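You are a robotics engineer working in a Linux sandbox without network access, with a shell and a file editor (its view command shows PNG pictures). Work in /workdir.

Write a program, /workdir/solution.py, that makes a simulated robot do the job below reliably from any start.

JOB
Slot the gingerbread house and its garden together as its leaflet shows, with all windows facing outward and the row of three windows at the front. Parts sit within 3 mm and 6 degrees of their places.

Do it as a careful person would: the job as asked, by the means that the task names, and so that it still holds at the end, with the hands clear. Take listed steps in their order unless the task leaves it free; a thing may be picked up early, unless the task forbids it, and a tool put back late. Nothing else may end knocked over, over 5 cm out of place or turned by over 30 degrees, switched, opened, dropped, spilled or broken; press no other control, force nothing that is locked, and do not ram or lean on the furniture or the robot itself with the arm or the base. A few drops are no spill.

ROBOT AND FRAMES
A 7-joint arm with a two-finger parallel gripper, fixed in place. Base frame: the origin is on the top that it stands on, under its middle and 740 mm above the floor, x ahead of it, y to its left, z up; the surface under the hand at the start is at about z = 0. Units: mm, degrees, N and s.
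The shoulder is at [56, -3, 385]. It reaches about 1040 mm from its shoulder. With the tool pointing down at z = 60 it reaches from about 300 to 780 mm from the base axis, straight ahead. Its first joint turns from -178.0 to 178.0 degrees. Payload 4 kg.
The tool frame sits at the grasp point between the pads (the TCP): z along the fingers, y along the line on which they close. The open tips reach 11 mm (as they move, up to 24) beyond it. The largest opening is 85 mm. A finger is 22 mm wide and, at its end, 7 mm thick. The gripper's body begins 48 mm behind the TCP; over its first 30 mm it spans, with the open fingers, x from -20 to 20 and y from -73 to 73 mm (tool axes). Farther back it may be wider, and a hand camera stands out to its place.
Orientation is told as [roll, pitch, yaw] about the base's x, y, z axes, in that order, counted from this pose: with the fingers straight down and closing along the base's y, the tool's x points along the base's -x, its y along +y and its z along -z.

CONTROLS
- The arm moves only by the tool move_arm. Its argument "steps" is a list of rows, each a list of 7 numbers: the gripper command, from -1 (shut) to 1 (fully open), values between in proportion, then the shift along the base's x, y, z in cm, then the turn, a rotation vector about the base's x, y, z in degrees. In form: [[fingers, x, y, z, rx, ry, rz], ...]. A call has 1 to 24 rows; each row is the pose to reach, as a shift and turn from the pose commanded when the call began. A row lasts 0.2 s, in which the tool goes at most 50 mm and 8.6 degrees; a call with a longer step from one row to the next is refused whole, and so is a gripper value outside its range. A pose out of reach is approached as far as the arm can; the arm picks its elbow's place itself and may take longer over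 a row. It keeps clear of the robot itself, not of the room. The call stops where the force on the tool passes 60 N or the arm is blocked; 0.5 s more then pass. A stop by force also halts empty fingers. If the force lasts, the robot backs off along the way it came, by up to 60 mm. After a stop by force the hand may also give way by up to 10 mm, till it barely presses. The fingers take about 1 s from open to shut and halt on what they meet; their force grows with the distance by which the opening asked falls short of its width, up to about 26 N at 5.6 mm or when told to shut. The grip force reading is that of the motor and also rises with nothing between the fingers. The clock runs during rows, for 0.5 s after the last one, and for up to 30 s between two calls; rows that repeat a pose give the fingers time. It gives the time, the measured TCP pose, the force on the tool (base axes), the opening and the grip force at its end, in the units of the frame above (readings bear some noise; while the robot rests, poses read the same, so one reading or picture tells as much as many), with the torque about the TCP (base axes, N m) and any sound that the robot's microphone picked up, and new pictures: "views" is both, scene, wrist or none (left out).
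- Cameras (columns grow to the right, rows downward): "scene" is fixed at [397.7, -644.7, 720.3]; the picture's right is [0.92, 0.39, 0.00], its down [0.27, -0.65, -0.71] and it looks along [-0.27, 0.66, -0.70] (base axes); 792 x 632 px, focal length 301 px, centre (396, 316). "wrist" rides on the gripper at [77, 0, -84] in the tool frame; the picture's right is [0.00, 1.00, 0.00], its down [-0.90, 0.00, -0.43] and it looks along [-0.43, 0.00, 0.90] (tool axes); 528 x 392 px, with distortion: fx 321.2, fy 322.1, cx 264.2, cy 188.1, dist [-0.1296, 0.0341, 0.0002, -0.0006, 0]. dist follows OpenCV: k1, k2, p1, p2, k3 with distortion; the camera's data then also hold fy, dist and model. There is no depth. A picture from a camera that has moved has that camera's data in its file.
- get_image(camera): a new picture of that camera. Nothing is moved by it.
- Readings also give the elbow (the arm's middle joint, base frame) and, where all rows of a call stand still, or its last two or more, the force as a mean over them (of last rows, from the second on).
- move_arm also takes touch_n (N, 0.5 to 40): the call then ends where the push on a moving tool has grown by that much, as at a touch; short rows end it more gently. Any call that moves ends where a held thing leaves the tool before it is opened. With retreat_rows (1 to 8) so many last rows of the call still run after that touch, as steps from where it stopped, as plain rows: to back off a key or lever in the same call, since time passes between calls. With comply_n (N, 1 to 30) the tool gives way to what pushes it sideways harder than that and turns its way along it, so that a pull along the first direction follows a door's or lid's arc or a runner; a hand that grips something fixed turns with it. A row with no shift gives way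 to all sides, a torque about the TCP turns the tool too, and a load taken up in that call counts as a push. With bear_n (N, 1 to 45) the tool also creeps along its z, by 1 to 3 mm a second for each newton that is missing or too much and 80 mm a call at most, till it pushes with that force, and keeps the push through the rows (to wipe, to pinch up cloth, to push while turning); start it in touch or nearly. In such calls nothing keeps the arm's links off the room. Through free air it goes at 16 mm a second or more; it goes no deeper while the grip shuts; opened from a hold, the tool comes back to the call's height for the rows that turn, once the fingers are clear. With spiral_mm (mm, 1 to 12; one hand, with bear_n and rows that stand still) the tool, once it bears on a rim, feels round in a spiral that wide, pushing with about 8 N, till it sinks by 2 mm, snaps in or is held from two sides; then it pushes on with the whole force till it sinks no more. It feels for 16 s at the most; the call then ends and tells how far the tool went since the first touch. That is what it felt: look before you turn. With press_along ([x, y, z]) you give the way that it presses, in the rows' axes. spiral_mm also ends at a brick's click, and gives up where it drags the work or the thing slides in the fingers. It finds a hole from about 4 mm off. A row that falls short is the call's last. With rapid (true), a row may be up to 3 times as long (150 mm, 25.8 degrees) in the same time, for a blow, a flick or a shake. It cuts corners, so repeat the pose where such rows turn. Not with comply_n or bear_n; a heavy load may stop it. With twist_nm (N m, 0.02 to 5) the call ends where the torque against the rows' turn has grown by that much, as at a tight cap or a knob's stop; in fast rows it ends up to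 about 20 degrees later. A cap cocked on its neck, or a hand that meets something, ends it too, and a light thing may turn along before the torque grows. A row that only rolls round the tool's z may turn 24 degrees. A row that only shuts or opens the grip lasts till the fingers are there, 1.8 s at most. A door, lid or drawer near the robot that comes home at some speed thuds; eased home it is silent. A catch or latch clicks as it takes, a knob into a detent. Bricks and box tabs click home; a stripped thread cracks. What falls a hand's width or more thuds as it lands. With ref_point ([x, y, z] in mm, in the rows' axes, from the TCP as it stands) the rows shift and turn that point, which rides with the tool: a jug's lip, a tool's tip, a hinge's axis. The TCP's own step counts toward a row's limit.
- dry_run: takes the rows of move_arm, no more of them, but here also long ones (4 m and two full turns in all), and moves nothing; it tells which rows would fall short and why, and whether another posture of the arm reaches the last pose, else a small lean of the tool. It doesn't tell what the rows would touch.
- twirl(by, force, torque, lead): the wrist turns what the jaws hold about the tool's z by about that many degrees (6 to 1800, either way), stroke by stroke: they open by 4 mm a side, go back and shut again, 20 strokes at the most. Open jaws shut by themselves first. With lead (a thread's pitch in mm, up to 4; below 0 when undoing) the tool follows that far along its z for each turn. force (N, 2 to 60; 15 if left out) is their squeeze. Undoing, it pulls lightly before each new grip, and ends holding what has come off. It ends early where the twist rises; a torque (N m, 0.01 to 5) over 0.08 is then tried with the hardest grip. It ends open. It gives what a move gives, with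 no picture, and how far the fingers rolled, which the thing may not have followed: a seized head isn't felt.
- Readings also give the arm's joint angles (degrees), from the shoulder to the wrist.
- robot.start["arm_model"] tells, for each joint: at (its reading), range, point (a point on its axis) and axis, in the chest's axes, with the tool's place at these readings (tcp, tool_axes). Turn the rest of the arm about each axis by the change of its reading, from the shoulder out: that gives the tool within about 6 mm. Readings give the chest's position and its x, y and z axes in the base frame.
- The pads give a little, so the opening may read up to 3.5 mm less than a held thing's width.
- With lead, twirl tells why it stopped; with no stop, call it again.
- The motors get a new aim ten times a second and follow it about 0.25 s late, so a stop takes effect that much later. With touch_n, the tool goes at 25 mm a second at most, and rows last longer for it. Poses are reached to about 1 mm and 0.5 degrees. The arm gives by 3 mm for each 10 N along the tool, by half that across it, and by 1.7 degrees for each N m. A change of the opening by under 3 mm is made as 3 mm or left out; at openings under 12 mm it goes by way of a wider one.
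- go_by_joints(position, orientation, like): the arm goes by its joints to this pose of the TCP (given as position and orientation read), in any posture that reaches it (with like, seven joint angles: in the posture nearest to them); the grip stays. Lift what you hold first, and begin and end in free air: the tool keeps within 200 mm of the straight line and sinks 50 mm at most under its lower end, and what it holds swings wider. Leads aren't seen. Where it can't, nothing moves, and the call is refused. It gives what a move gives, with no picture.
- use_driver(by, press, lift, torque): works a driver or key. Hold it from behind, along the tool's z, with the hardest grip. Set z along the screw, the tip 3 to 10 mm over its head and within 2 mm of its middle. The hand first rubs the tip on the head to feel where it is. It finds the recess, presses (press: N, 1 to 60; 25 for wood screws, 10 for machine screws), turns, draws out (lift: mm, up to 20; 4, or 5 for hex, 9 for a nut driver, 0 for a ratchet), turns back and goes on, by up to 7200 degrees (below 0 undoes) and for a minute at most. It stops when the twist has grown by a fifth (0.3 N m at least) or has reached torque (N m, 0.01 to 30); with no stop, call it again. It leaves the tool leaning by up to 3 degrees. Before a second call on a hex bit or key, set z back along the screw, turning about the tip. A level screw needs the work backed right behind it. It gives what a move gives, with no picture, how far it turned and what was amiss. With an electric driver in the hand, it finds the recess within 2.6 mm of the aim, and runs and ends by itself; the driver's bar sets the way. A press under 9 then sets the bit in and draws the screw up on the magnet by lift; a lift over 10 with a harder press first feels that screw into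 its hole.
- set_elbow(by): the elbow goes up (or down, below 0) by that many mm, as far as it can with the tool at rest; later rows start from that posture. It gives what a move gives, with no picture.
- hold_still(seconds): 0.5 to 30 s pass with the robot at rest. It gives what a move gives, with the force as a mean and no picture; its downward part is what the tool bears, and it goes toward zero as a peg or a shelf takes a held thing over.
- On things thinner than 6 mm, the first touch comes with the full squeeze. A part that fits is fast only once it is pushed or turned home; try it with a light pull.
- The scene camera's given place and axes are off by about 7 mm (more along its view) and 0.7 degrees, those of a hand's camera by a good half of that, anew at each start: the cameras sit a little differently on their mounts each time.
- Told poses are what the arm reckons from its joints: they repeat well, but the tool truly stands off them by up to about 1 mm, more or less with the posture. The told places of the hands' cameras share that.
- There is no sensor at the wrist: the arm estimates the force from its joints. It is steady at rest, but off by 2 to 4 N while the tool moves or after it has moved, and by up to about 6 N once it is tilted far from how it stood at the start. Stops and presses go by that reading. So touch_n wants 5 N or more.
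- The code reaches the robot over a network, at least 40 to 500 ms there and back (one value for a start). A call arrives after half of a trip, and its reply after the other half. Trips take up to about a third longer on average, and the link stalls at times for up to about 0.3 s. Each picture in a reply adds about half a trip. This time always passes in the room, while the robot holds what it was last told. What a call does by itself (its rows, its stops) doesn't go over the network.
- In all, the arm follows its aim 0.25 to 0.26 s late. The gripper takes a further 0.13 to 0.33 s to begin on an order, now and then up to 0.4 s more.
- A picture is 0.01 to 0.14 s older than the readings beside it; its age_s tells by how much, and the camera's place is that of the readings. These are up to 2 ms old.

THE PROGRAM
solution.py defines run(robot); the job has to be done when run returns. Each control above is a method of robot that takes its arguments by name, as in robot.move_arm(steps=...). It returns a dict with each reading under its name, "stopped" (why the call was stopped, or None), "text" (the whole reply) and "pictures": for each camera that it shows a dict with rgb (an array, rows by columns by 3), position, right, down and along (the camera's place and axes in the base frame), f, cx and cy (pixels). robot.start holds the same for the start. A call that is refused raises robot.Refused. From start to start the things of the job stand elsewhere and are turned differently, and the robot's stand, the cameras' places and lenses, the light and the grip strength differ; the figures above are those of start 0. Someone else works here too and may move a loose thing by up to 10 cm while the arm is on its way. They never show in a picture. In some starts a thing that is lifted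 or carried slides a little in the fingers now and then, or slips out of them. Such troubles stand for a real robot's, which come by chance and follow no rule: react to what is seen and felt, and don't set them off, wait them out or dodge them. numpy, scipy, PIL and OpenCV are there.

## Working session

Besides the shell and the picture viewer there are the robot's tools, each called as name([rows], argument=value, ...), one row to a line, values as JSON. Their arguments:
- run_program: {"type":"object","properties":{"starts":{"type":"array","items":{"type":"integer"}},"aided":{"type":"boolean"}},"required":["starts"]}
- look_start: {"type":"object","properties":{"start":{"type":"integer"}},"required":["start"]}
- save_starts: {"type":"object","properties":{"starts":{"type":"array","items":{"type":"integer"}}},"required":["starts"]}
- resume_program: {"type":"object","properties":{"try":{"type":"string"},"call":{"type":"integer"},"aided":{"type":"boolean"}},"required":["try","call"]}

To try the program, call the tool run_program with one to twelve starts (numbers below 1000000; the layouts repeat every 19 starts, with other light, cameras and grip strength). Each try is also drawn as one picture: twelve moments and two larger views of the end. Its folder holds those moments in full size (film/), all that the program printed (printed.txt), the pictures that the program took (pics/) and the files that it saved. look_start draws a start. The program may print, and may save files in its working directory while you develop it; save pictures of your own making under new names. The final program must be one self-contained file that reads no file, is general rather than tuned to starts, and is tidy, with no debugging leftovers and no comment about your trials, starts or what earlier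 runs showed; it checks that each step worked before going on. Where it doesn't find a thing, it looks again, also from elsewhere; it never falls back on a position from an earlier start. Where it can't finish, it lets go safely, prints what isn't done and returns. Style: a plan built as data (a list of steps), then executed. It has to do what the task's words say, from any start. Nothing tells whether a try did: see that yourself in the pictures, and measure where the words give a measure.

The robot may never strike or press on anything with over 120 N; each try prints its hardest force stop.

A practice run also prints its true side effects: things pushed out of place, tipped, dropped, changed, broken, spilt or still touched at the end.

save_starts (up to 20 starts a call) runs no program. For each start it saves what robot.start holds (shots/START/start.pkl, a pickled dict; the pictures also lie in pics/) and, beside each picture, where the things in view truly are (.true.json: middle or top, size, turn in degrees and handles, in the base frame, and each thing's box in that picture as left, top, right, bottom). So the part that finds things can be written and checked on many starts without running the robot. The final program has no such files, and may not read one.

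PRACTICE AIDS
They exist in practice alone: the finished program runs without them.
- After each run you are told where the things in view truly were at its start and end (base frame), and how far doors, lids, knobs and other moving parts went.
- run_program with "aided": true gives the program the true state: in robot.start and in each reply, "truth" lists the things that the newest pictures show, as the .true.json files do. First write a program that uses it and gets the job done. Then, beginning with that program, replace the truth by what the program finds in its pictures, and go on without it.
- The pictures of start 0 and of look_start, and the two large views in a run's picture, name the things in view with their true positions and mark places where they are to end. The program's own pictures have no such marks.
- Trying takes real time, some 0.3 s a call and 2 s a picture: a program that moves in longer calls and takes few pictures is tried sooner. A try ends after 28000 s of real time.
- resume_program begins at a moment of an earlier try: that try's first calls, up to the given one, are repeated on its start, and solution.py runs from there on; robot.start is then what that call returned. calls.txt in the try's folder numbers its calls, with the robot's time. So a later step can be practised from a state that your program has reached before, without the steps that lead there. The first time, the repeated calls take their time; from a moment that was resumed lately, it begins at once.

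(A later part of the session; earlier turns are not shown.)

```bash
cd /workdir; wc -l src/*; ls runs | tail -20
```

```text
  102 src/a_frames.py
  283 src/b_shapes.py
   96 src/c_search.py
  209 src/c_vision.py
  103 src/d_parts.py
  113 src/e_arm.py
  136 src/f_room.py
  205 src/g_scout.py
  275 src/h_builder.py
 1522 total
016_start0
016_start1
016_start2
016_start3
016_start5
016_start8
017_start1
017_start8
018_start1
018_start2
018_start5
018_start8
019_start10
019_start11
019_start3
019_start4
019_start6
019_start7
019_start8
019_start9
```

```bash
cd /workdir; cat src/a_frames.py src/b_shapes.py
```

```text
"""Slot the gingerbread house and its garden together as the leaflet shows.

Every part has a 3-D model. The models are fitted to the hand camera's pictures to find the parts,
to see how a part sits in the fingers, and to line it up with its slot. PLAN lists the steps.
Lengths are in mm and angles in degrees; a pose is a 4 x 4 matrix.
"""
from dataclasses import dataclass, field
from functools import cache, cached_property
from itertools import permutations, product

import cv2
import numpy as np
from scipy.ndimage import gaussian_filter1d
from scipy.optimize import least_squares
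from scipy.spatial.transform import Rotation

# ---------------------------------------------------------------- poses

X, Y, Z = np.eye(3)


def shift(*offset):
    pose = np.eye(4)
    pose[:3, 3] = np.ravel(offset)
    return pose


def turn(vector):
    pose = np.eye(4)
    pose[:3, :3] = Rotation.from_rotvec(np.array(vector, float), degrees=True).as_matrix()
    return pose


def frame(origin, x, z):
    pose = shift(origin)
    pose[:3, :3] = np.column_stack([x, np.cross(z, x), z])
    return pose


def motion(six):
    return shift(six[:3]) @ turn(six[3:])


def six_of(pose):
    return np.r_[pose[:3, 3], Rotation.from_matrix(pose[:3, :3]).as_rotvec(degrees=True)]


def inv(pose):
    return np.linalg.inv(pose)


def apply(pose, points):
    return np.asarray(points, float) @ pose[:3, :3].T + pose[:3, 3]


def unit(vectors):
    return vectors / np.maximum(np.linalg.norm(vectors, axis=-1, keepdims=True), 1e-9)


def norm(vectors):
    return np.linalg.norm(vectors, axis=-1)


def heading(vector):
    return np.degrees(np.arctan2(vector[1], vector[0]))


def angle(a, b):
    return np.degrees(np.arccos(np.clip(unit(a) @ unit(b), -1, 1)))


def blend(a, b, share):
    """The pose that lies this share of the way from a to b."""
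    return a @ motion(six_of(inv(a) @ b) * share)


def covariance(spread):
    """The spread of a pose is given as six deviations (shift, then turn) or as a covariance."""
    return np.diag(np.square(spread)) if np.ndim(spread) == 1 else spread


def about(pivot, spread):
    """The covariance, in a thing's own axes, of a spread that is told in the axes of a pivot."""
    slopes = np.array([six_of(pivot @ motion(d / 100) @ inv(pivot)) * 100 for d in np.eye(6)])
    return slopes.T @ covariance(spread) @ slopes


TOOL_DOWN = turn(180 * Y)


def tool_pose(reply):
    pose = shift(reply['position'])
    pose[:3, :3] = Rotation.from_euler('xyz', reply['orientation'], degrees=True).as_matrix()
    return pose @ TOOL_DOWN


def told_mount(reply):
    """The hand camera's pose on the tool, as the robot tells it."""
    picture = reply['pictures']['wrist']
    return motion(six_of(inv(tool_pose(reply)) @ frame(picture['position'], picture['right'], picture['along'])))


# ---------------------------------------------------------------- shapes

# Colours as ranges of hue (degrees), saturation and value.
COLOURS = dict(
    ginger=((18, 30), (.54, .95), (.12, 1)),
    chocolate=((12, 27), (.25, .66), (.06, .62)),
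    icing=((-180, 180), (0, .17), (.45, 1)),
    piping=((-180, 180), (0, .45), (.3, 1)),
    pane=((33, 60), (.25, .9), (.45, 1)),
    amber=((25, 52), (.12, 1), (.3, 1)),
    red=((-10, 11), (.5, 1), (.15, 1)),
    fir=((94, 125), (.4, 1), (.1, 1)),
    lime=((66, 86), (.4, 1), (.2, 1)),
    wafer=((30, 44), (.38, .75), (.15, 1)),
    cream=((30, 62), (.1, .72), (.12, 1)),
    black=((-180, 180), (0, .4), (0, .33)),
    hollow=((-180, 180), (0, 1), (0, .45)),
    dull=((-180, 180), (0, .3), (.1, .7)),
    wood=((34, 54), (.17, .38), (.25, 1)),
    table=((195, 225), (.25, 1), (.1, 1)),
)
COLOUR_INDEX = {name: i for i, name in enumerate(COLOURS)}
PIPING, UNKNOWN = COLOUR_INDEX['piping'], len(COLOURS)     # piping is too thin for its edges to be found
UPRIGHT = turn(90 * X)


def oblong(x0, x1, y0, y1, radius=0):
    """An anticlockwise outline, with rounded corners if asked."""
    corners = [(x1, y1), (x0, y1), (x0, y0), (x1, y0)]
    if not radius:
        return np.array(corners, float)
    inward = [(-1, -1), (1, -1), (1, 1), (-1, 1)]
    arcs = np.radians(np.linspace(0, 90, 5) + 90 * np.arange(4)[:, None])
    rims = np.stack([np.cos(arcs), np.sin(arcs)], -1)
    return (np.array(corners)[:, None] + radius * (np.array(inward)[:, None] + rims)).reshape(-1, 2)


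def centred(width, depth, radius=0, x=0, y=0):
    return oblong(x - width / 2, x + width / 2, y - depth / 2, y + depth / 2, radius)


def circle(diameter, x=0, y=0):
    around = np.linspace(0, 2 * np.pi, 32, endpoint=False)
    return np.c_[np.cos(around), np.sin(around)] * diameter / 2 + [x, y]


def mirrored(half):
    """A whole outline from its right half, given from the bottom up."""
    return np.array(half + [(-x, y) for x, y in half[::-1] if x], float)


def at_height(outline, z):
    return np.c_[outline, np.full(len(outline), z)]


def band(low, high, colour):
    return [([np.array([low[i - 1], low[i], high[i], high[i - 1]])], colour) for i in range(len(low))]


def slab(outline, z0, z1, colour, holes=(), lining=None):
    """The faces of an outline drawn out along z. A face is its loops and its colour."""
    loops = [outline] + [hole[::-1] for hole in holes]
    faces = [([at_height(loop, z1) for loop in loops], colour), ([at_height(loop, z0)[::-1] for loop in loops], colour)]
    for loop in loops:
        faces += band(at_height(loop, z0), at_height(loop, z1), colour if loop is outline else lining or colour)
    return faces


def loft(*levels):
    """The faces over a row of (outline, z, colour up to the next level)."""
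    rings = [at_height(outline, z) for outline, z, _ in levels]
    faces = [([rings[0][::-1]], levels[0][2]), ([rings[-1]], levels[-1][2])]
    for low, high, level in zip(rings, rings[1:], levels):
        faces += band(low, high, level[2])
    return faces


def lathe(*levels):
    return loft(*[(circle(diameter), z, colour) for diameter, z, colour in levels])


def patch(outline, z, colour):
    return [([at_height(outline, z)], colour)]


def pitted(outline, z0, z1, colour, holes, floor):
    """A slab with holes that are dark inside."""
    return slab(outline, z0, z1, colour, holes, 'hollow') + [face for hole in holes for face in patch(hole, floor, 'hollow')]


def moved(pose, faces):
    return [([apply(pose, loop) for loop in loops], colour) for loops, colour in faces]


def plate(half, colour, trim=()):
    """An upright plate, 8 thick, with its trim towards -y."""
    return moved(UPRIGHT, slab(mirrored(half), -4, 4, colour) + list(trim))


def window(x0, x1, z0, z1, face=4):
    return slab(oblong(x0, x1, z0, z1), face, face + .8, 'pane')


def bead(x0, x1, z0, z1):
    """A line of icing on both faces of a plate."""
    return slab(oblong(x0, x1, z0, z1), -4.6, 4.6, 'piping')


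class Shape:
    """Flat coloured faces, with points strewn along their edges and over their surface."""

    def __init__(self, faces):
        self.colour = np.array([COLOUR_INDEX[colour] for _, colour in faces])
        outer = [loops[0] for loops, _ in faces]
        twice_area = np.array([np.cross(loop, np.roll(loop, -1, 0)).sum(0) for loop in outer])
        self.normal, self.area = unit(twice_area), norm(twice_area) / 2
        self.origin = np.array([loop.mean(0) for loop in outer])
        first = unit(np.array([loop[1] - loop[0] for loop in outer]))
        self.axes = np.stack([first, np.cross(self.normal, first)], 1)
        self.sides = np.zeros((len(faces), max(sum(map(len, loops)) for loops, _ in faces), 2, 2), 'f4')
        edges = {}
        for f, (loops, _) in enumerate(faces):
            ends = np.concatenate([np.stack([loop, np.roll(loop, -1, 0)], 1) for loop in loops])
            self.sides[f, :len(ends)] = (ends - self.origin[f]) @ self.axes[f].T
            for a, b in np.round(ends, 3):
                edges.setdefault((tuple(b), tuple(a)), [None, None])[1] = f
                edges.setdefault((tuple(a), tuple(b)), [None, None])[0] = f
        self.extent = np.abs(self.sides).max((1, 2))
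        corners = np.concatenate(outer)
        self.low, self.high = corners.min(0), corners.max(0)
        self.middle, self.radius = (self.low + self.high) / 2, norm(self.high - self.low) / 2
        self.round = np.ptp(norm(corners[np.argsort(-norm(corners[:, :2]))[:32], :2])) < .01 and len(faces) > 90
        self._strew_edges([(a, b, f, f if g is None else g) for (a, b), (f, g) in edges.items()
                           if f is not None and (g is None or a < b) and self.colour[f] != PIPING])
        self._strew_surface()

    def _strew_edges(self, edges):
        a, b = np.array([e[0] for e in edges]), np.array([e[1] for e in edges])
        counts = np.ceil(norm(b - a) / max(1, self.radius / 100)).astype(int)
        self.edge = np.repeat(np.arange(len(edges)), counts)
        share = np.concatenate([(np.arange(n) + .5) / n for n in counts])
        self.step = ((b - a) / counts[:, None])[self.edge]
        self.point = a[self.edge] + share[:, None] * (b - a)[self.edge]
        self.beside = np.array([e[2:] for e in edges])[self.edge]
        self.rank = np.arange(len(share)) * .618034 % 1

    def _strew_surface(self):
        random = np.random.default_rng(0)
        chance = self.extent.prod(1)
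        face = random.choice(len(chance), 3000, p=chance / chance.sum())
        flat = random.uniform(-1, 1, (len(face), 2)) * self.extent[face]
        inside = self._encloses(face, flat)
        face, flat = face[inside], flat[inside]
        points = self.origin[face] + np.einsum('nk,nkj->nj', flat, self.axes[face])
        bare = self.trace(points + 500 * self.normal[face], -self.normal[face])[1] == face
        self.spot, self.spot_face = points[bare], face[bare]
        self.cloud = np.r_[self.point[self.rank < .3], self.spot[:int(self.area.sum() / 60)]]

    def _encloses(self, face, flat):
        (x0, y0), (x1, y1) = (self.sides[face] - flat[:, None, None].astype('f4')).transpose(2, 3, 0, 1)
        return (((y0 > 0) != (y1 > 0)) & ((x0 * y1 > x1 * y0) == (y1 > y0))).sum(1) % 2 == 1

    def trace(self, eye, rays):
        """How far each ray goes (in its own lengths) and which face it meets, or inf and -1."""
        eye = np.atleast_2d(eye)
        slope = rays @ self.normal.T
        reach = ((self.origin * self.normal).sum(1) - eye @ self.normal.T) / np.minimum(slope, -1e-9)
        u, v = [eye @ axis.T - (self.origin * axis).sum(1) + reach * (rays @ axis.T) for axis in self.axes.swapaxes(0, 1)]
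        ray, face = np.nonzero((slope < 0) & (reach > 0) & (abs(u) <= self.extent[:, 0]) & (abs(v) <= self.extent[:, 1]))
        inside = self._encloses(face, np.c_[u[ray, face], v[ray, face]])
        order = np.argsort(-reach[ray, face][inside])
        ray, face = ray[inside][order], face[inside][order]
        distance, met = np.full(len(rays), np.inf), np.full(len(rays), -1)
        distance[ray], met[ray] = reach[ray, face], face
        return distance, met


BASE_TOP = 24
SLOPE = 38
RACK_FLOOR, RACK_TOP = 5, 16
GROOVES = (130, 35, -55, -130)
STRIP_HOLES = (-50, 0, 50)


def base_shape():
    holes = [centred(9, 51, x=-54, y=39), centred(9, 51, x=54, y=39), centred(39, 21, x=-21, y=-25.5),
             centred(23, 9, x=26, y=-19.5), centred(21, 9, x=-82, y=-59), centred(31, 9, x=-20, y=-97),
             centred(31, 9, x=48, y=-97), circle(10, 100, -51), circle(23, 94, -93)]
    faces = pitted(centred(231.8, 229.8, 12), 12, BASE_TOP, 'ginger', holes, 12) + slab(centred(254, 254), 0, 11.5, 'dull')
    for k in range(4):
        faces += slab(centred(24.2, 11.2, x=26, y=-35.5 - 14 * k), BASE_TOP, BASE_TOP + .5, 'icing')
    return Shape(faces)


def rack_shape():
    faces = slab(centred(319, 309), 0, RACK_FLOOR, 'wood')
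    for y, side in product(GROOVES, (-9.7, 9.7)):
        faces += slab(centred(319, 9.5, y=y + side), RACK_FLOOR, RACK_TOP, 'wood')
    return Shape(faces)


def gable_shape():
    half = [(23, 0), (25, 2), (25, 11.5), (66, 11.5), (66, 55.3), (62, 61.3), (56, 61.3), (53, 57.3), (53, 36), (44, 36),
            (44, 129.5), (36.4, 135.4), (42, 142.6), (42.1, 146.1), (34.3, 152.1), (31, 151.1), (25.4, 143.8), (6, 158.8),
            (6, 177.5), (4.5, 179)]
    return Shape(plate(half, 'ginger', [face for z in range(25, 122, 16) for face in bead(-36, 36, z - .8, z + .8)]))


def wall_shape(trim):
    return Shape(plate([(47.3, 0), (49.3, 2), (49.3, 24.6), (58.9, 24.6), (58.9, 2), (60.9, 0), (73.9, 0), (73.9, 108.7)],
                       'ginger', trim))


def roof_shape():
    outline = oblong(-80, 80, -42, 29, 4)
    outline = np.r_[outline[:5], [(39, 29), (39, 38.3), (-39, 38.3), (-39, 29)], outline[5:]]
    faces = slab(outline, 0, 8, 'chocolate', [centred(10, 16, x=x) for x in (-54, 54)])
    faces += slab(oblong(-36, 36, 35.5, 39.4), 8, 9.6, 'icing')
    faces += moved(frame((0, 0, 0), Y, X), slab(np.array([(-21.4, 8), (17.5, 8), (-8.4, 26.8)]), -16, 16, 'ginger'))
    return Shape(faces + moved(shift(0, -21.4, 8) @ turn(55.3 * X), window(-11.6, 11.6, 3.3, 19.6, 0)))


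def stack_shape():
    return Shape(slab(centred(24, 28, 2), 0, 18, 'ginger') + pitted(centred(27.2, 31.2, 2.3), 18, 29, 'icing', [circle(12.8)], 18.1))


def bay_shape():
    body = centred(38, 20, 1.5)
    faces = loft((centred(35, 17, .5), 0, 'ginger'), (body, 1.5, 'ginger'), (body, 53.5, 'icing'), (body, 55.8, 'icing'))
    return Shape(faces + moved(UPRIGHT, window(-16.5, 16.5, 21.1, 47, 10)))


def door_shape():
    return Shape(plate([(10, 0), (11, 1), (11, 11.5), (14, 11.5), (14, 57.4), (10, 64.7), (3.8, 67.7)], 'red',
                       [face for z0, z1 in ((17.6, 34.4), (40.5, 57.3)) for face in
                        slab(oblong(-8.4, 8.4, z0, z1), 4, 4.6, 'piping', [oblong(-7.5, 7.5, z0 + .9, z1 - .9)])]))


def railing_shape():
    half = [(14, 0), (15, 1), (15, 11.5), (24.9, 11.5), (24.9, 33.5), (20, 39.2), (15, 34.3), (10, 39.2), (5, 34.3), (0, 39.2)]
    return Shape(plate(half, 'chocolate', [face for x in range(-20, 21, 10) for face in bead(x - .8, x + .8, 13.4, 35.8)]))


def strip_shape():
    return Shape(pitted(centred(140, 40), 0, 17, 'wood', [circle(12, x) for x in STRIP_HOLES], RACK_FLOOR))


def leaflet_shape():
    return Shape(moved(shift(6 * Z) @ turn(60 * X), slab(oblong(-210, 210, 0, 297), -2, 0, 'icing')))


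SHAPES = dict(
    base=base_shape(), rack=rack_shape(), strip=strip_shape(), leaflet=leaflet_shape(), gable=gable_shape(),
    roof=roof_shape(), stack=stack_shape(), bay=bay_shape(), door=door_shape(), railing=railing_shape(),
    front_wall=wall_shape([face for x in (-32, 0, 32) for face in window(x - 11.8, x + 11.8, 69, 98.2)]
                          + slab(oblong(-46, 46, 62.8, 64.4), 4, 5.2, 'icing')),
    back_wall=wall_shape(window(-14.8, 14.8, 68.3, 96.7) + window(-31.8, 31.8, 4.6, 55.2)),
    trunk=Shape(plate([(9, 0), (10.3, 1.3), (10.3, 24.5), (24.8, 34), (26.9, 52.1), (18.8, 69.8), (6.6, 75.7), (4.7, 72.8),
                       (4.7, 42.8)], 'fir')),
    crown=Shape(plate([(4.7, 20.4), (4.7, 2), (6.7, 0), (17.8, 0), (25.6, 10.6), (26.8, 28.3), (18.8, 48.2), (6, 58)], 'lime')),
    pot=Shape(lathe((9, 0, 'wafer'), (12, 1.5, 'wafer'), (12, 28.7, 'cream'), (9, 30.2, 'cream'))
              + patch(circle(6.6), 30.3, 'chocolate')),
    pillar_box=Shape(lathe((19.4, 0, 'red'), (21.5, 1, 'red'), (21.5, 33.5, 'hollow'), (21.5, 37, 'red'), (21.5, 45.3, 'red'),
                           (24.9, 45.6, 'red'), (20, 48.6, 'red'), (13, 50.8, 'red'), (2, 52, 'red'))),
    lamp=Shape(lathe((7, 0, 'black'), (8.8, 1, 'black'), (8.8, 78.7, 'amber'), (16.9, 78.9, 'amber'), (21.9, 93.2, 'black'),
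                     (1, 100, 'black'))),
)


def fingertip(width):
    """How far the tips reach beyond the TCP at this opening."""
    return np.sqrt(57 ** 2 - (width / 2 - 5.2) ** 2) - 32.7


def hand_boxes(width):
    """The hand as boxes in the tool frame: x0, x1, y0, y1, z0, z1. The fingers come first, from their tips up."""
    tip, y = fingertip(width), width / 2
    finger = [(-11, 11, y, y + 7.5, tip - 37.5, tip), (-8, 8, y + 7, y + 15, tip - 37.5, tip - 5),
              (-16, 16, y, y + 33, tip - 53, tip - 36), (-20, 20, min(y, 18), y + 45 - .3 * y, tip - 72, tip - 52),
              (-20, 20, 0, 64 + .28 * y, -100, -48)]
    boxes = [box for x0, x1, y0, y1, z0, z1 in finger for box in ((x0, x1, y0, y1, z0, z1), (x0, x1, -y1, -y0, z0, z1))]
    return np.array(boxes + [(-60, -28, -22, 22, -127, -78), (38, 104, -19, 19, -124, -76), (30, 93, -52, 52, -183, -123),
                             (-50, 50, -50, 50, -360, -96)], float)
```

```bash
cd /workdir; cat src/c_vision.py src/c_search.py
```

```text
# ---------------------------------------------------------------- vision

def colour_maps(rgb):
    """For each colour, how well each pixel agrees with it (0 to 1)."""
    hue, saturation, value = cv2.cvtColor(cv2.GaussianBlur(rgb.astype('f4') / 255, (0, 0), .6), cv2.COLOR_RGB2HSV).transpose(2, 0, 1)
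    maps = []
    for hues, saturations, values in COLOURS.values():
        off = abs((hue - np.mean(hues) + 180) % 360 - 180) - (hues[1] - hues[0]) / 2
        error = (np.maximum(off, 0) / (3 + .6 / (saturation * value + .02))) ** 2
        error += ((saturation - np.clip(saturation, *saturations)) / .07) ** 2
        error += ((value - np.clip(value, *values)) / .07) ** 2
        maps.append(np.exp(-error / 2))
    return np.round(255 * np.array(maps)).astype('u1')


class View:
    """A picture from the hand's camera, with the tool's pose and the fingers as they were."""

    def __init__(self, reply, mount):
        picture = reply['pictures']['wrist']
        self.rgb = np.ascontiguousarray(picture['rgb'][..., :3], 'u1')
        self.size = np.array(self.rgb.shape[1::-1])
        self.lens = np.array([[picture['f'], 0, picture['cx']], [0, picture['fy'], picture['cy']], [0, 0, 1]], float)
        self.distortion = np.array(picture['dist'], float)
        self.tool = tool_pose(reply)
        self.camera = self.tool @ mount
        self.maps = colour_maps(self.rgb)
        self.free = self._free_of_fingers(reply['width'])

    def _free_of_fingers(self, width):
        free = np.zeros(self.rgb.shape[:2], 'u1')
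        free[4:-4, 4:-4] = 1
        for box in hand_boxes(width)[:8]:
            corners = apply(self.tool, list(product(*box.reshape(3, 2))))
            pairs = np.linspace(corners[:, None], corners[None], 4).reshape(-1, 3)
            cv2.fillConvexPoly(free, cv2.convexHull(np.round(self.project(pairs)).astype('i4')), 0)
        return free > 0

    def project(self, points):
        local = (points - self.camera[:3, 3]) @ self.camera[:3, :3]
        flat = local[..., :2] / np.maximum(local[..., 2:], 1e-3)
        square = np.minimum((flat ** 2).sum(-1, keepdims=True), 2)
        k1, k2, p1, p2, k3 = self.distortion
        flat = flat * (1 + square * (k1 + square * (k2 + square * k3)) + 2 * np.clip(flat, -2, 2) @ [[p2], [p1]])
        return (flat + square * [p2, p1]) * np.diag(self.lens)[:2] + self.lens[:2, 2]

    def rays(self, pixels):
        flat = cv2.undistortPoints(np.array(pixels, float).reshape(-1, 1, 2), self.lens, self.distortion)[:, 0]
        return unit(np.c_[flat, np.ones(len(flat))]) @ self.camera[:3, :3].T

    def cell(self, pixels):
        columns_rows = np.clip(np.round(pixels), 0, self.size - 1).astype(int)
        return columns_rows[..., 1], columns_rows[..., 0]

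    def shows(self, pixels):
        return self.free[self.cell(pixels)]

    def agreement(self, colour, pixels):
        return self.maps[(colour, *self.cell(pixels))] / np.float32(255)

    def trace(self, rays, scene):
        """What the rays would meet among the (shape, pose) pairs: distance, which pair, colour and normal."""
        eye, count = self.camera[:3, 3], len(rays)
        distance, which, colour, normal = np.full(count, np.inf), np.full(count, -1), np.full(count, UNKNOWN), 0 * rays
        for i, (shape, pose) in enumerate(scene):
            near = np.flatnonzero(norm(np.cross(rays, apply(pose, shape.middle) - eye)) < shape.radius)
            if len(near):
                reach, face = shape.trace(apply(inv(pose), eye), rays[near] @ pose[:3, :3])
                first = reach < distance[near]
                near, face = near[first], face[first]
                distance[near], which[near], colour[near] = reach[first], i, shape.colour[face]
                normal[near] = shape.normal[face] @ pose[:3, :3].T
        return distance, which, colour, normal


@dataclass
class Fit:
    pose: np.ndarray
    edges: float = 0            # share of the edges due in the pictures that are there
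    colours: float = 0          # share of the surface that has its colour
    count: int = 0              # edge points due in the pictures
    spread: np.ndarray = None   # covariance of the pose, in the thing's own axes

    @property
    def quality(self):
        return self.edges ** 1.5 * self.colours ** .5 * min(1, self.count / 16)


def due_edges(view, shape, pose, others):
    """Edge points that the picture should show.

    Gives their index, pixel and direction across; for both sides the colour and slope; and which way is outward.
    """
    eye = view.camera[:3, 3]
    facing = ((apply(inv(pose), eye) - shape.origin) * shape.normal).sum(1)[shape.beside] > 0
    normals, colours = shape.normal[shape.beside] @ pose[:3, :3].T, shape.colour[shape.beside]
    marked = (normals.prod(1).sum(1) < .82) | (colours[:, 0] != colours[:, 1]) | (shape.beside[:, 0] == shape.beside[:, 1])
    points = apply(pose, shape.point)
    pixels = view.project(points)
    along = view.project(apply(pose, shape.point + shape.step)) - pixels
    index = np.flatnonzero(facing.any(1) & (marked | ~facing.all(1)) & (shape.rank < norm(along) / 3) & view.shows(pixels))
    index = index[np.argsort(shape.rank[index] / norm(along[index]))[:700]]
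    if not len(index):
        return None
    pixels, across = pixels[index], unit(along[index]) @ [[0, -1], [1, 0]]
    sides = pixels + 1.3 * np.array([across, -across])
    rays = np.r_[unit(points[index] - eye), view.rays(sides)]
    distance, which, colour, normal = [a.reshape(3, len(index), *a.shape[1:]) for a in view.trace(rays, [(shape, pose)] + others)]
    colour, normal = np.where(colour[1:] == PIPING, UNKNOWN, colour[1:]), normal[1:]
    own = (colour == colours[index].T) & ((normal * normals[index].swapaxes(0, 1)).sum(2) > .9)
    crease = facing[index].all(1) & (shape.beside[index, 0] != shape.beside[index, 1])
    plain = np.where(crease, own.all(0), ((colour == colours[index].T) & facing[index].T).any(0))
    contrast = (colour[0] != colour[1]) | (normal.prod(0).sum(1) < .82)
    keep = plain & contrast & (distance[0] > norm(points[index] - eye) - .4) & view.shows(sides).all(0)
    outward = (which[2] == 0) * 1. - (which[1] == 0)
    return (index[keep], pixels[keep], across[keep], colour[:, keep], normal[:, keep, 2], outward[keep]) if keep.any() else None


def find_edges(view, pixels, across, colour, upward, span):
    """The best few steps in the picture across each edge point: their offsets and how well they fit."""
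    offsets = np.arange(-span - 2, span + 2.1, .5)
    line = pixels[:, None] + offsets[:, None] * across[:, None]
    lanes = [(line + k * (across @ [[0, 1], [-1, 0]])[:, None]).astype('f4') for k in (-.8, .8)]
    profile = np.mean([cv2.remap(view.rgb, lane, None, cv2.INTER_CUBIC, borderMode=cv2.BORDER_REPLICATE) for lane in lanes], 0)
    gradient = gaussian_filter1d(profile, 1.4, axis=1, order=1, mode='nearest') * 2
    strength = norm(gradient)
    before, here, after = strength[:, 3:-5], strength[:, 4:-4], strength[:, 5:-3]
    line, weight = line[:, 4:-4], here ** 2 / (here ** 2 + 8 ** 2) * (here > before) * (here >= after)
    for side, sign in ((0, 1), (1, -1)):
        known = (colour[side] != UNKNOWN)[:, None]
        expected = np.minimum(colour[side], colour[1 - side]) if not known.all() else colour[side]
        expected = np.where(known, colour[side][:, None], expected[:, None])
        agreement = np.max([view.agreement(expected, line + sign * k * across[:, None]) for k in (1.5, 3)], 0)
        weight *= np.where(known, .06 + .94 * agreement, 1 - .6 * agreement)
    brighter = gradient[:, 4:-4].sum(2) * np.where(colour[0] == colour[1], np.round(upward[0] - upward[1]), 0)[:, None]
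    weight *= np.where(brighter < 0, .15, 1) * (.4 + .6 * here / (here.max(1, keepdims=True) + 1e-6)) * view.shows(line)
    peak = offsets[4:-4] + .25 * np.clip((before - after) / np.minimum(before - 2 * here + after, -1e-6), -1, 1)
    best = np.argsort(-weight, 1)[:, :3]
    return np.take_along_axis(peak, best, 1), np.take_along_axis(weight, best, 1)


def colour_share(views, shape, pose, others):
    """How well the pictures show the shape's colours. A small patch of colour counts for more than its size."""
    points, colour = apply(pose, shape.spot[:600]), shape.colour[shape.spot_face[:600]]
    area, agreed = np.zeros((2, UNKNOWN))
    for view in views:
        sight, pixels = points - view.camera[:3, 3], view.project(points)
        distance, _, _, normal = view.trace(unit(sight), [(shape, pose)] + others)
        weight = view.shows(pixels) * (abs(distance - norm(sight)) < .1) * (normal * unit(sight)).sum(1) ** 2
        area += np.bincount(colour, weight, UNKNOWN)
        agreed += np.bincount(colour, weight * view.agreement(colour, pixels), UNKNOWN)
    boost = (area + .15 * area.sum() + 1) ** -.5
    return float(agreed @ boost / (area @ boost + 1e-6))


def trim_contrast(view, shape, pose):
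    """How many times brighter the picture is where the shape's front has its raised trim than beside it."""
    spots = shape.spot[shape.normal[shape.spot_face, 1] < -.9]
    green, trim = view.rgb[view.cell(view.project(apply(pose, spots)))][:, 1], spots[:, 1] < shape.low[1] + .2
    return np.median(green[trim]) / (np.median(green[~trim]) + 1)


def fit(views, shape, start, spread, others=(), spans=(8, 3), prior=None):
    """Move a shape till its edges lie on those in the pictures.

    spread is how far it may be from the prior pose (or the start): six deviations or a covariance, in its own axes.
    Wide spans (pixels) heed the outline alone. A seventh unknown lets blur widen or narrow it a little.
    """
    others, pose = list(others), start
    prior = start if prior is None else prior
    stiffness = np.eye(7) / .25 ** 2
    stiffness[:6, :6] = np.linalg.inv(covariance(spread))
    for span in spans:
        found = []
        for view in views:
            due = due_edges(view, shape, pose, others)
            if due:
                index, pixels, across, colour, upward, outward = due
                slopes = [((view.project(apply(pose @ motion(d), shape.point[index])) - pixels) * across).sum(1) * 100
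                          for d in np.eye(6) / 100]
                scale = view.lens[0, 0] / norm(apply(pose, shape.point[index]) - view.camera[:3, 3])
                shared = np.bincount(shape.edge[index])[shape.edge[index]] / 2 + .5
                variance = .2 ** 2 + shared * (.1 ** 2 + (.08 * scale) ** 2)
                found.append((np.column_stack(slopes + [outward]), variance, (.3 + (colour[0] != colour[1])) / shared ** .5,
                              *find_edges(view, pixels, across, colour, upward, span)))
        if not found:
            return Fit(start)
        slopes, variance, worth, offsets, weights = [np.concatenate(column) for column in zip(*found)]
        weights *= (slopes[:, 6:] != 0) | (span < 10)
        pull, step = stiffness @ np.r_[six_of(inv(pose) @ prior), 0], np.zeros(7)
        for width in np.geomspace(span / 2, .5, 14):
            miss = offsets - (slopes @ step)[:, None]
            belief = weights / (1 + (miss / width) ** 2 / 3) ** 3
            belief /= belief.sum(1, keepdims=True) + .06
            information = slopes.T @ (slopes * (belief.sum(1) / variance)[:, None]) + stiffness
            step = np.linalg.solve(information, slopes.T @ ((belief * offsets).sum(1) / variance) + pull)
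        pose = pose @ motion(step[:6])
    there = np.minimum(1, 3 * (weights * (abs(offsets - (slopes @ step)[:, None]) < 1.2)).max(1))
    return Fit(pose, float(np.average(there, weights=worth)), colour_share(views, shape, pose, others),
               len(there), np.linalg.inv(information)[:6, :6])


def hunt(views, shape, pose, spread, others, tries=16):
    """The best of many fits that begin here and there within the spread."""
    steps = np.random.default_rng(0).normal(size=(tries, 6)) * np.linspace(0, 1.2, tries)[:, None]
    return max((fit(views, shape, pose @ motion(np.linalg.cholesky(covariance(spread)) @ step), spread, others, (10, 4, 2), pose)
                for step in steps), key=lambda found: found.quality)


# ---------------------------------------------------------------- finding things

def spin(points, yaws):
    """Points turned about the vertical, for many turns at once."""
    cos, sin = np.cos(np.radians(yaws)), np.sin(np.radians(yaws))
    x, y, z = np.moveaxis(points, -1, 0)
    return np.stack(np.broadcast_arrays(cos * x - sin * y, sin * x + cos * y, z), -1)


def place_of(pose):
    return np.r_[pose[:2, 3], heading(pose[:3, 0])]


class Finder:
    """Looks for a shape that rests in a given way, by its colours. A place is x, y and yaw.

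    For each way of looking at the shape it keeps some points on it and some just outside its outline.
    """

    SIGHTS = np.concatenate([spin(np.array([np.sin(lean), 0, np.cos(lean)]), np.linspace(0, 360, count, endpoint=False))
                             for lean, count in ((0, 1), (.35, 6), (.7, 12), (1.05, 12))])
    INSIDE, OUTSIDE = 40, 24

    def __init__(self, shape, rest, floor=0, on_table=True):
        self.shape, self.rest, self.on_table = shape, rest, on_table
        self.random = np.random.default_rng(0)
        rim = self.random.permutation(len(shape.point))[:700]
        around = shape.point[rim] + ((5 if on_table else 2.5) + shape.radius / 80) * unit(shape.normal[shape.beside[rim]].sum(1))
        points = np.r_[shape.spot[:500], around]
        colours = shape.colour[np.r_[shape.spot_face[:500], shape.beside[rim, 0]]]
        outside, above = np.arange(len(points)) >= len(points) - len(rim), apply(rest, points)[:, 2] > floor
        chosen = []
        for sight in self.SIGHTS @ rest[:3, :3]:
            distance = shape.trace(points + 500 * sight, np.tile(-sight, (len(points), 1)))[0]
            seen = np.flatnonzero(~outside & above & (abs(distance - 500) < .1))
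            chance = np.bincount(colours[seen])[colours[seen]] ** -.4 * (shape.normal[shape.spot_face[seen]] @ sight) ** 2
            chosen.append(np.r_[self.random.choice(seen, self.INSIDE, p=chance / chance.sum()),
                                np.resize(np.flatnonzero(outside & above & (distance == np.inf)), self.OUTSIDE)])
        self.points, self.colour = apply(rest, points)[np.array(chosen)].astype('f4'), colours[np.array(chosen)]
        self.middle = apply(rest, shape.middle)

    def likeness(self, views, places):
        """How well the pictures suit each place: the shape's own colours within its outline, others around it."""
        origins, inside = at_height(places[:, :2], 0), np.arange(self.INSIDE + self.OUTSIDE) < self.INSIDE
        groups = np.c_[inside, ~inside].astype('f4')
        agreed, counted = np.zeros((2, len(places), 2))
        for view in views:
            near = np.flatnonzero((abs(view.project(origins + self.middle[2] * Z) / view.size - .5) < .55).all(1))
            sight = ((spin(view.camera[:3, 3] - origins[near], -places[near, 2]) - self.middle) @ self.SIGHTS.T).argmax(1)
            pixels = view.project(spin(self.points[sight], places[near, 2:]) + origins[near, None])
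            shown, agreement = view.shows(pixels), abs(~inside - view.agreement(self.colour[sight], pixels))
            if self.on_table:
                table = view.agreement(COLOUR_INDEX['table'], pixels[:, ~inside])
                agreement[:, ~inside] = np.maximum(table, .25 * agreement[:, ~inside])
            agreed[near] += (agreement * shown) @ groups
            counted[near] += shown @ groups
        return (((agreed + 1.5) / (counted + 6)) ** (.6, .9 if self.on_table else .35)).prod(1)

    def guesses(self, view, allowed):
        """Likely places from one picture, found by putting points of the shape on pixels of their colour."""
        points, colours = self.points[:, :self.INSIDE].reshape(-1, 3), self.colour[:, :self.INSIDE].ravel()
        places, eye = [np.zeros((0, 3))], view.camera[:3, 3]
        to_table = cv2.distanceTransform((view.maps[COLOUR_INDEX['table']] < 128).astype('u1'), cv2.DIST_L2, 3)
        usable = view.free & ((to_table < self.shape.radius * view.lens[0, 0] / eye[2]) | (not self.on_table))
        for colour in np.unique(colours):
            mask = (view.maps[colour] > 127) & usable
            if mask.any():
                _, blobs, stats, _ = cv2.connectedComponentsWithStats(mask.astype('u1'))
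                chance = (stats[blobs[mask], cv2.CC_STAT_AREA] + 10.) ** -.6
                count = int(min(8 * chance.sum() + 1, 2500))
                rays = view.rays(self.random.choice(np.argwhere(mask)[:, ::-1], count, p=chance / chance.sum()))
                yaws = self.random.uniform(-180, 180, count)
                anchors = spin(self.random.choice(points[colours == colour], count), yaws)
                spots = eye + rays * (anchors[:, 2:] - eye[2]) / np.minimum(rays[:, 2:], -.05) - anchors
                places.append(np.c_[spots[:, :2], yaws])
        places = np.concatenate(places)
        return self.sift([view], places[allowed(places[:, :2])], 20)

    def sift(self, views, places, count):
        """The best of these places, no two of them alike."""
        places, best = places[np.argsort(-self.likeness(views, places))], []
        while len(places) and len(best) < count:
            best.append(places[0])
            apart, turned = norm(places[:, :2] - places[0, :2]), abs((places[:, 2] - places[0, 2] + 180) % 360 - 180)
            places = places[(apart > 8 + self.shape.radius / 4) | ((turned > 40) & (not self.shape.round))]
        return np.reshape(best, (-1, 3))

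    def best(self, views, places, keep, roam=1.):
        """The likeliest poses at or around these places."""
        size = roam * np.array([2 + self.shape.radius / 15] * 2 + [12])
        for count, scale in ((40, 1), (30, .7), (20, .5), (12, .3), (10, .2), (10, .1)):
            places = self.sift(views, places, count)
            places = np.concatenate([places] + [places + self.random.normal(size=places.shape) * size * scale for _ in range(14)])
        return [shift(x, y, 0) @ turn(yaw * Z) @ self.rest for x, y, yaw in self.sift(views, places, keep)]
```

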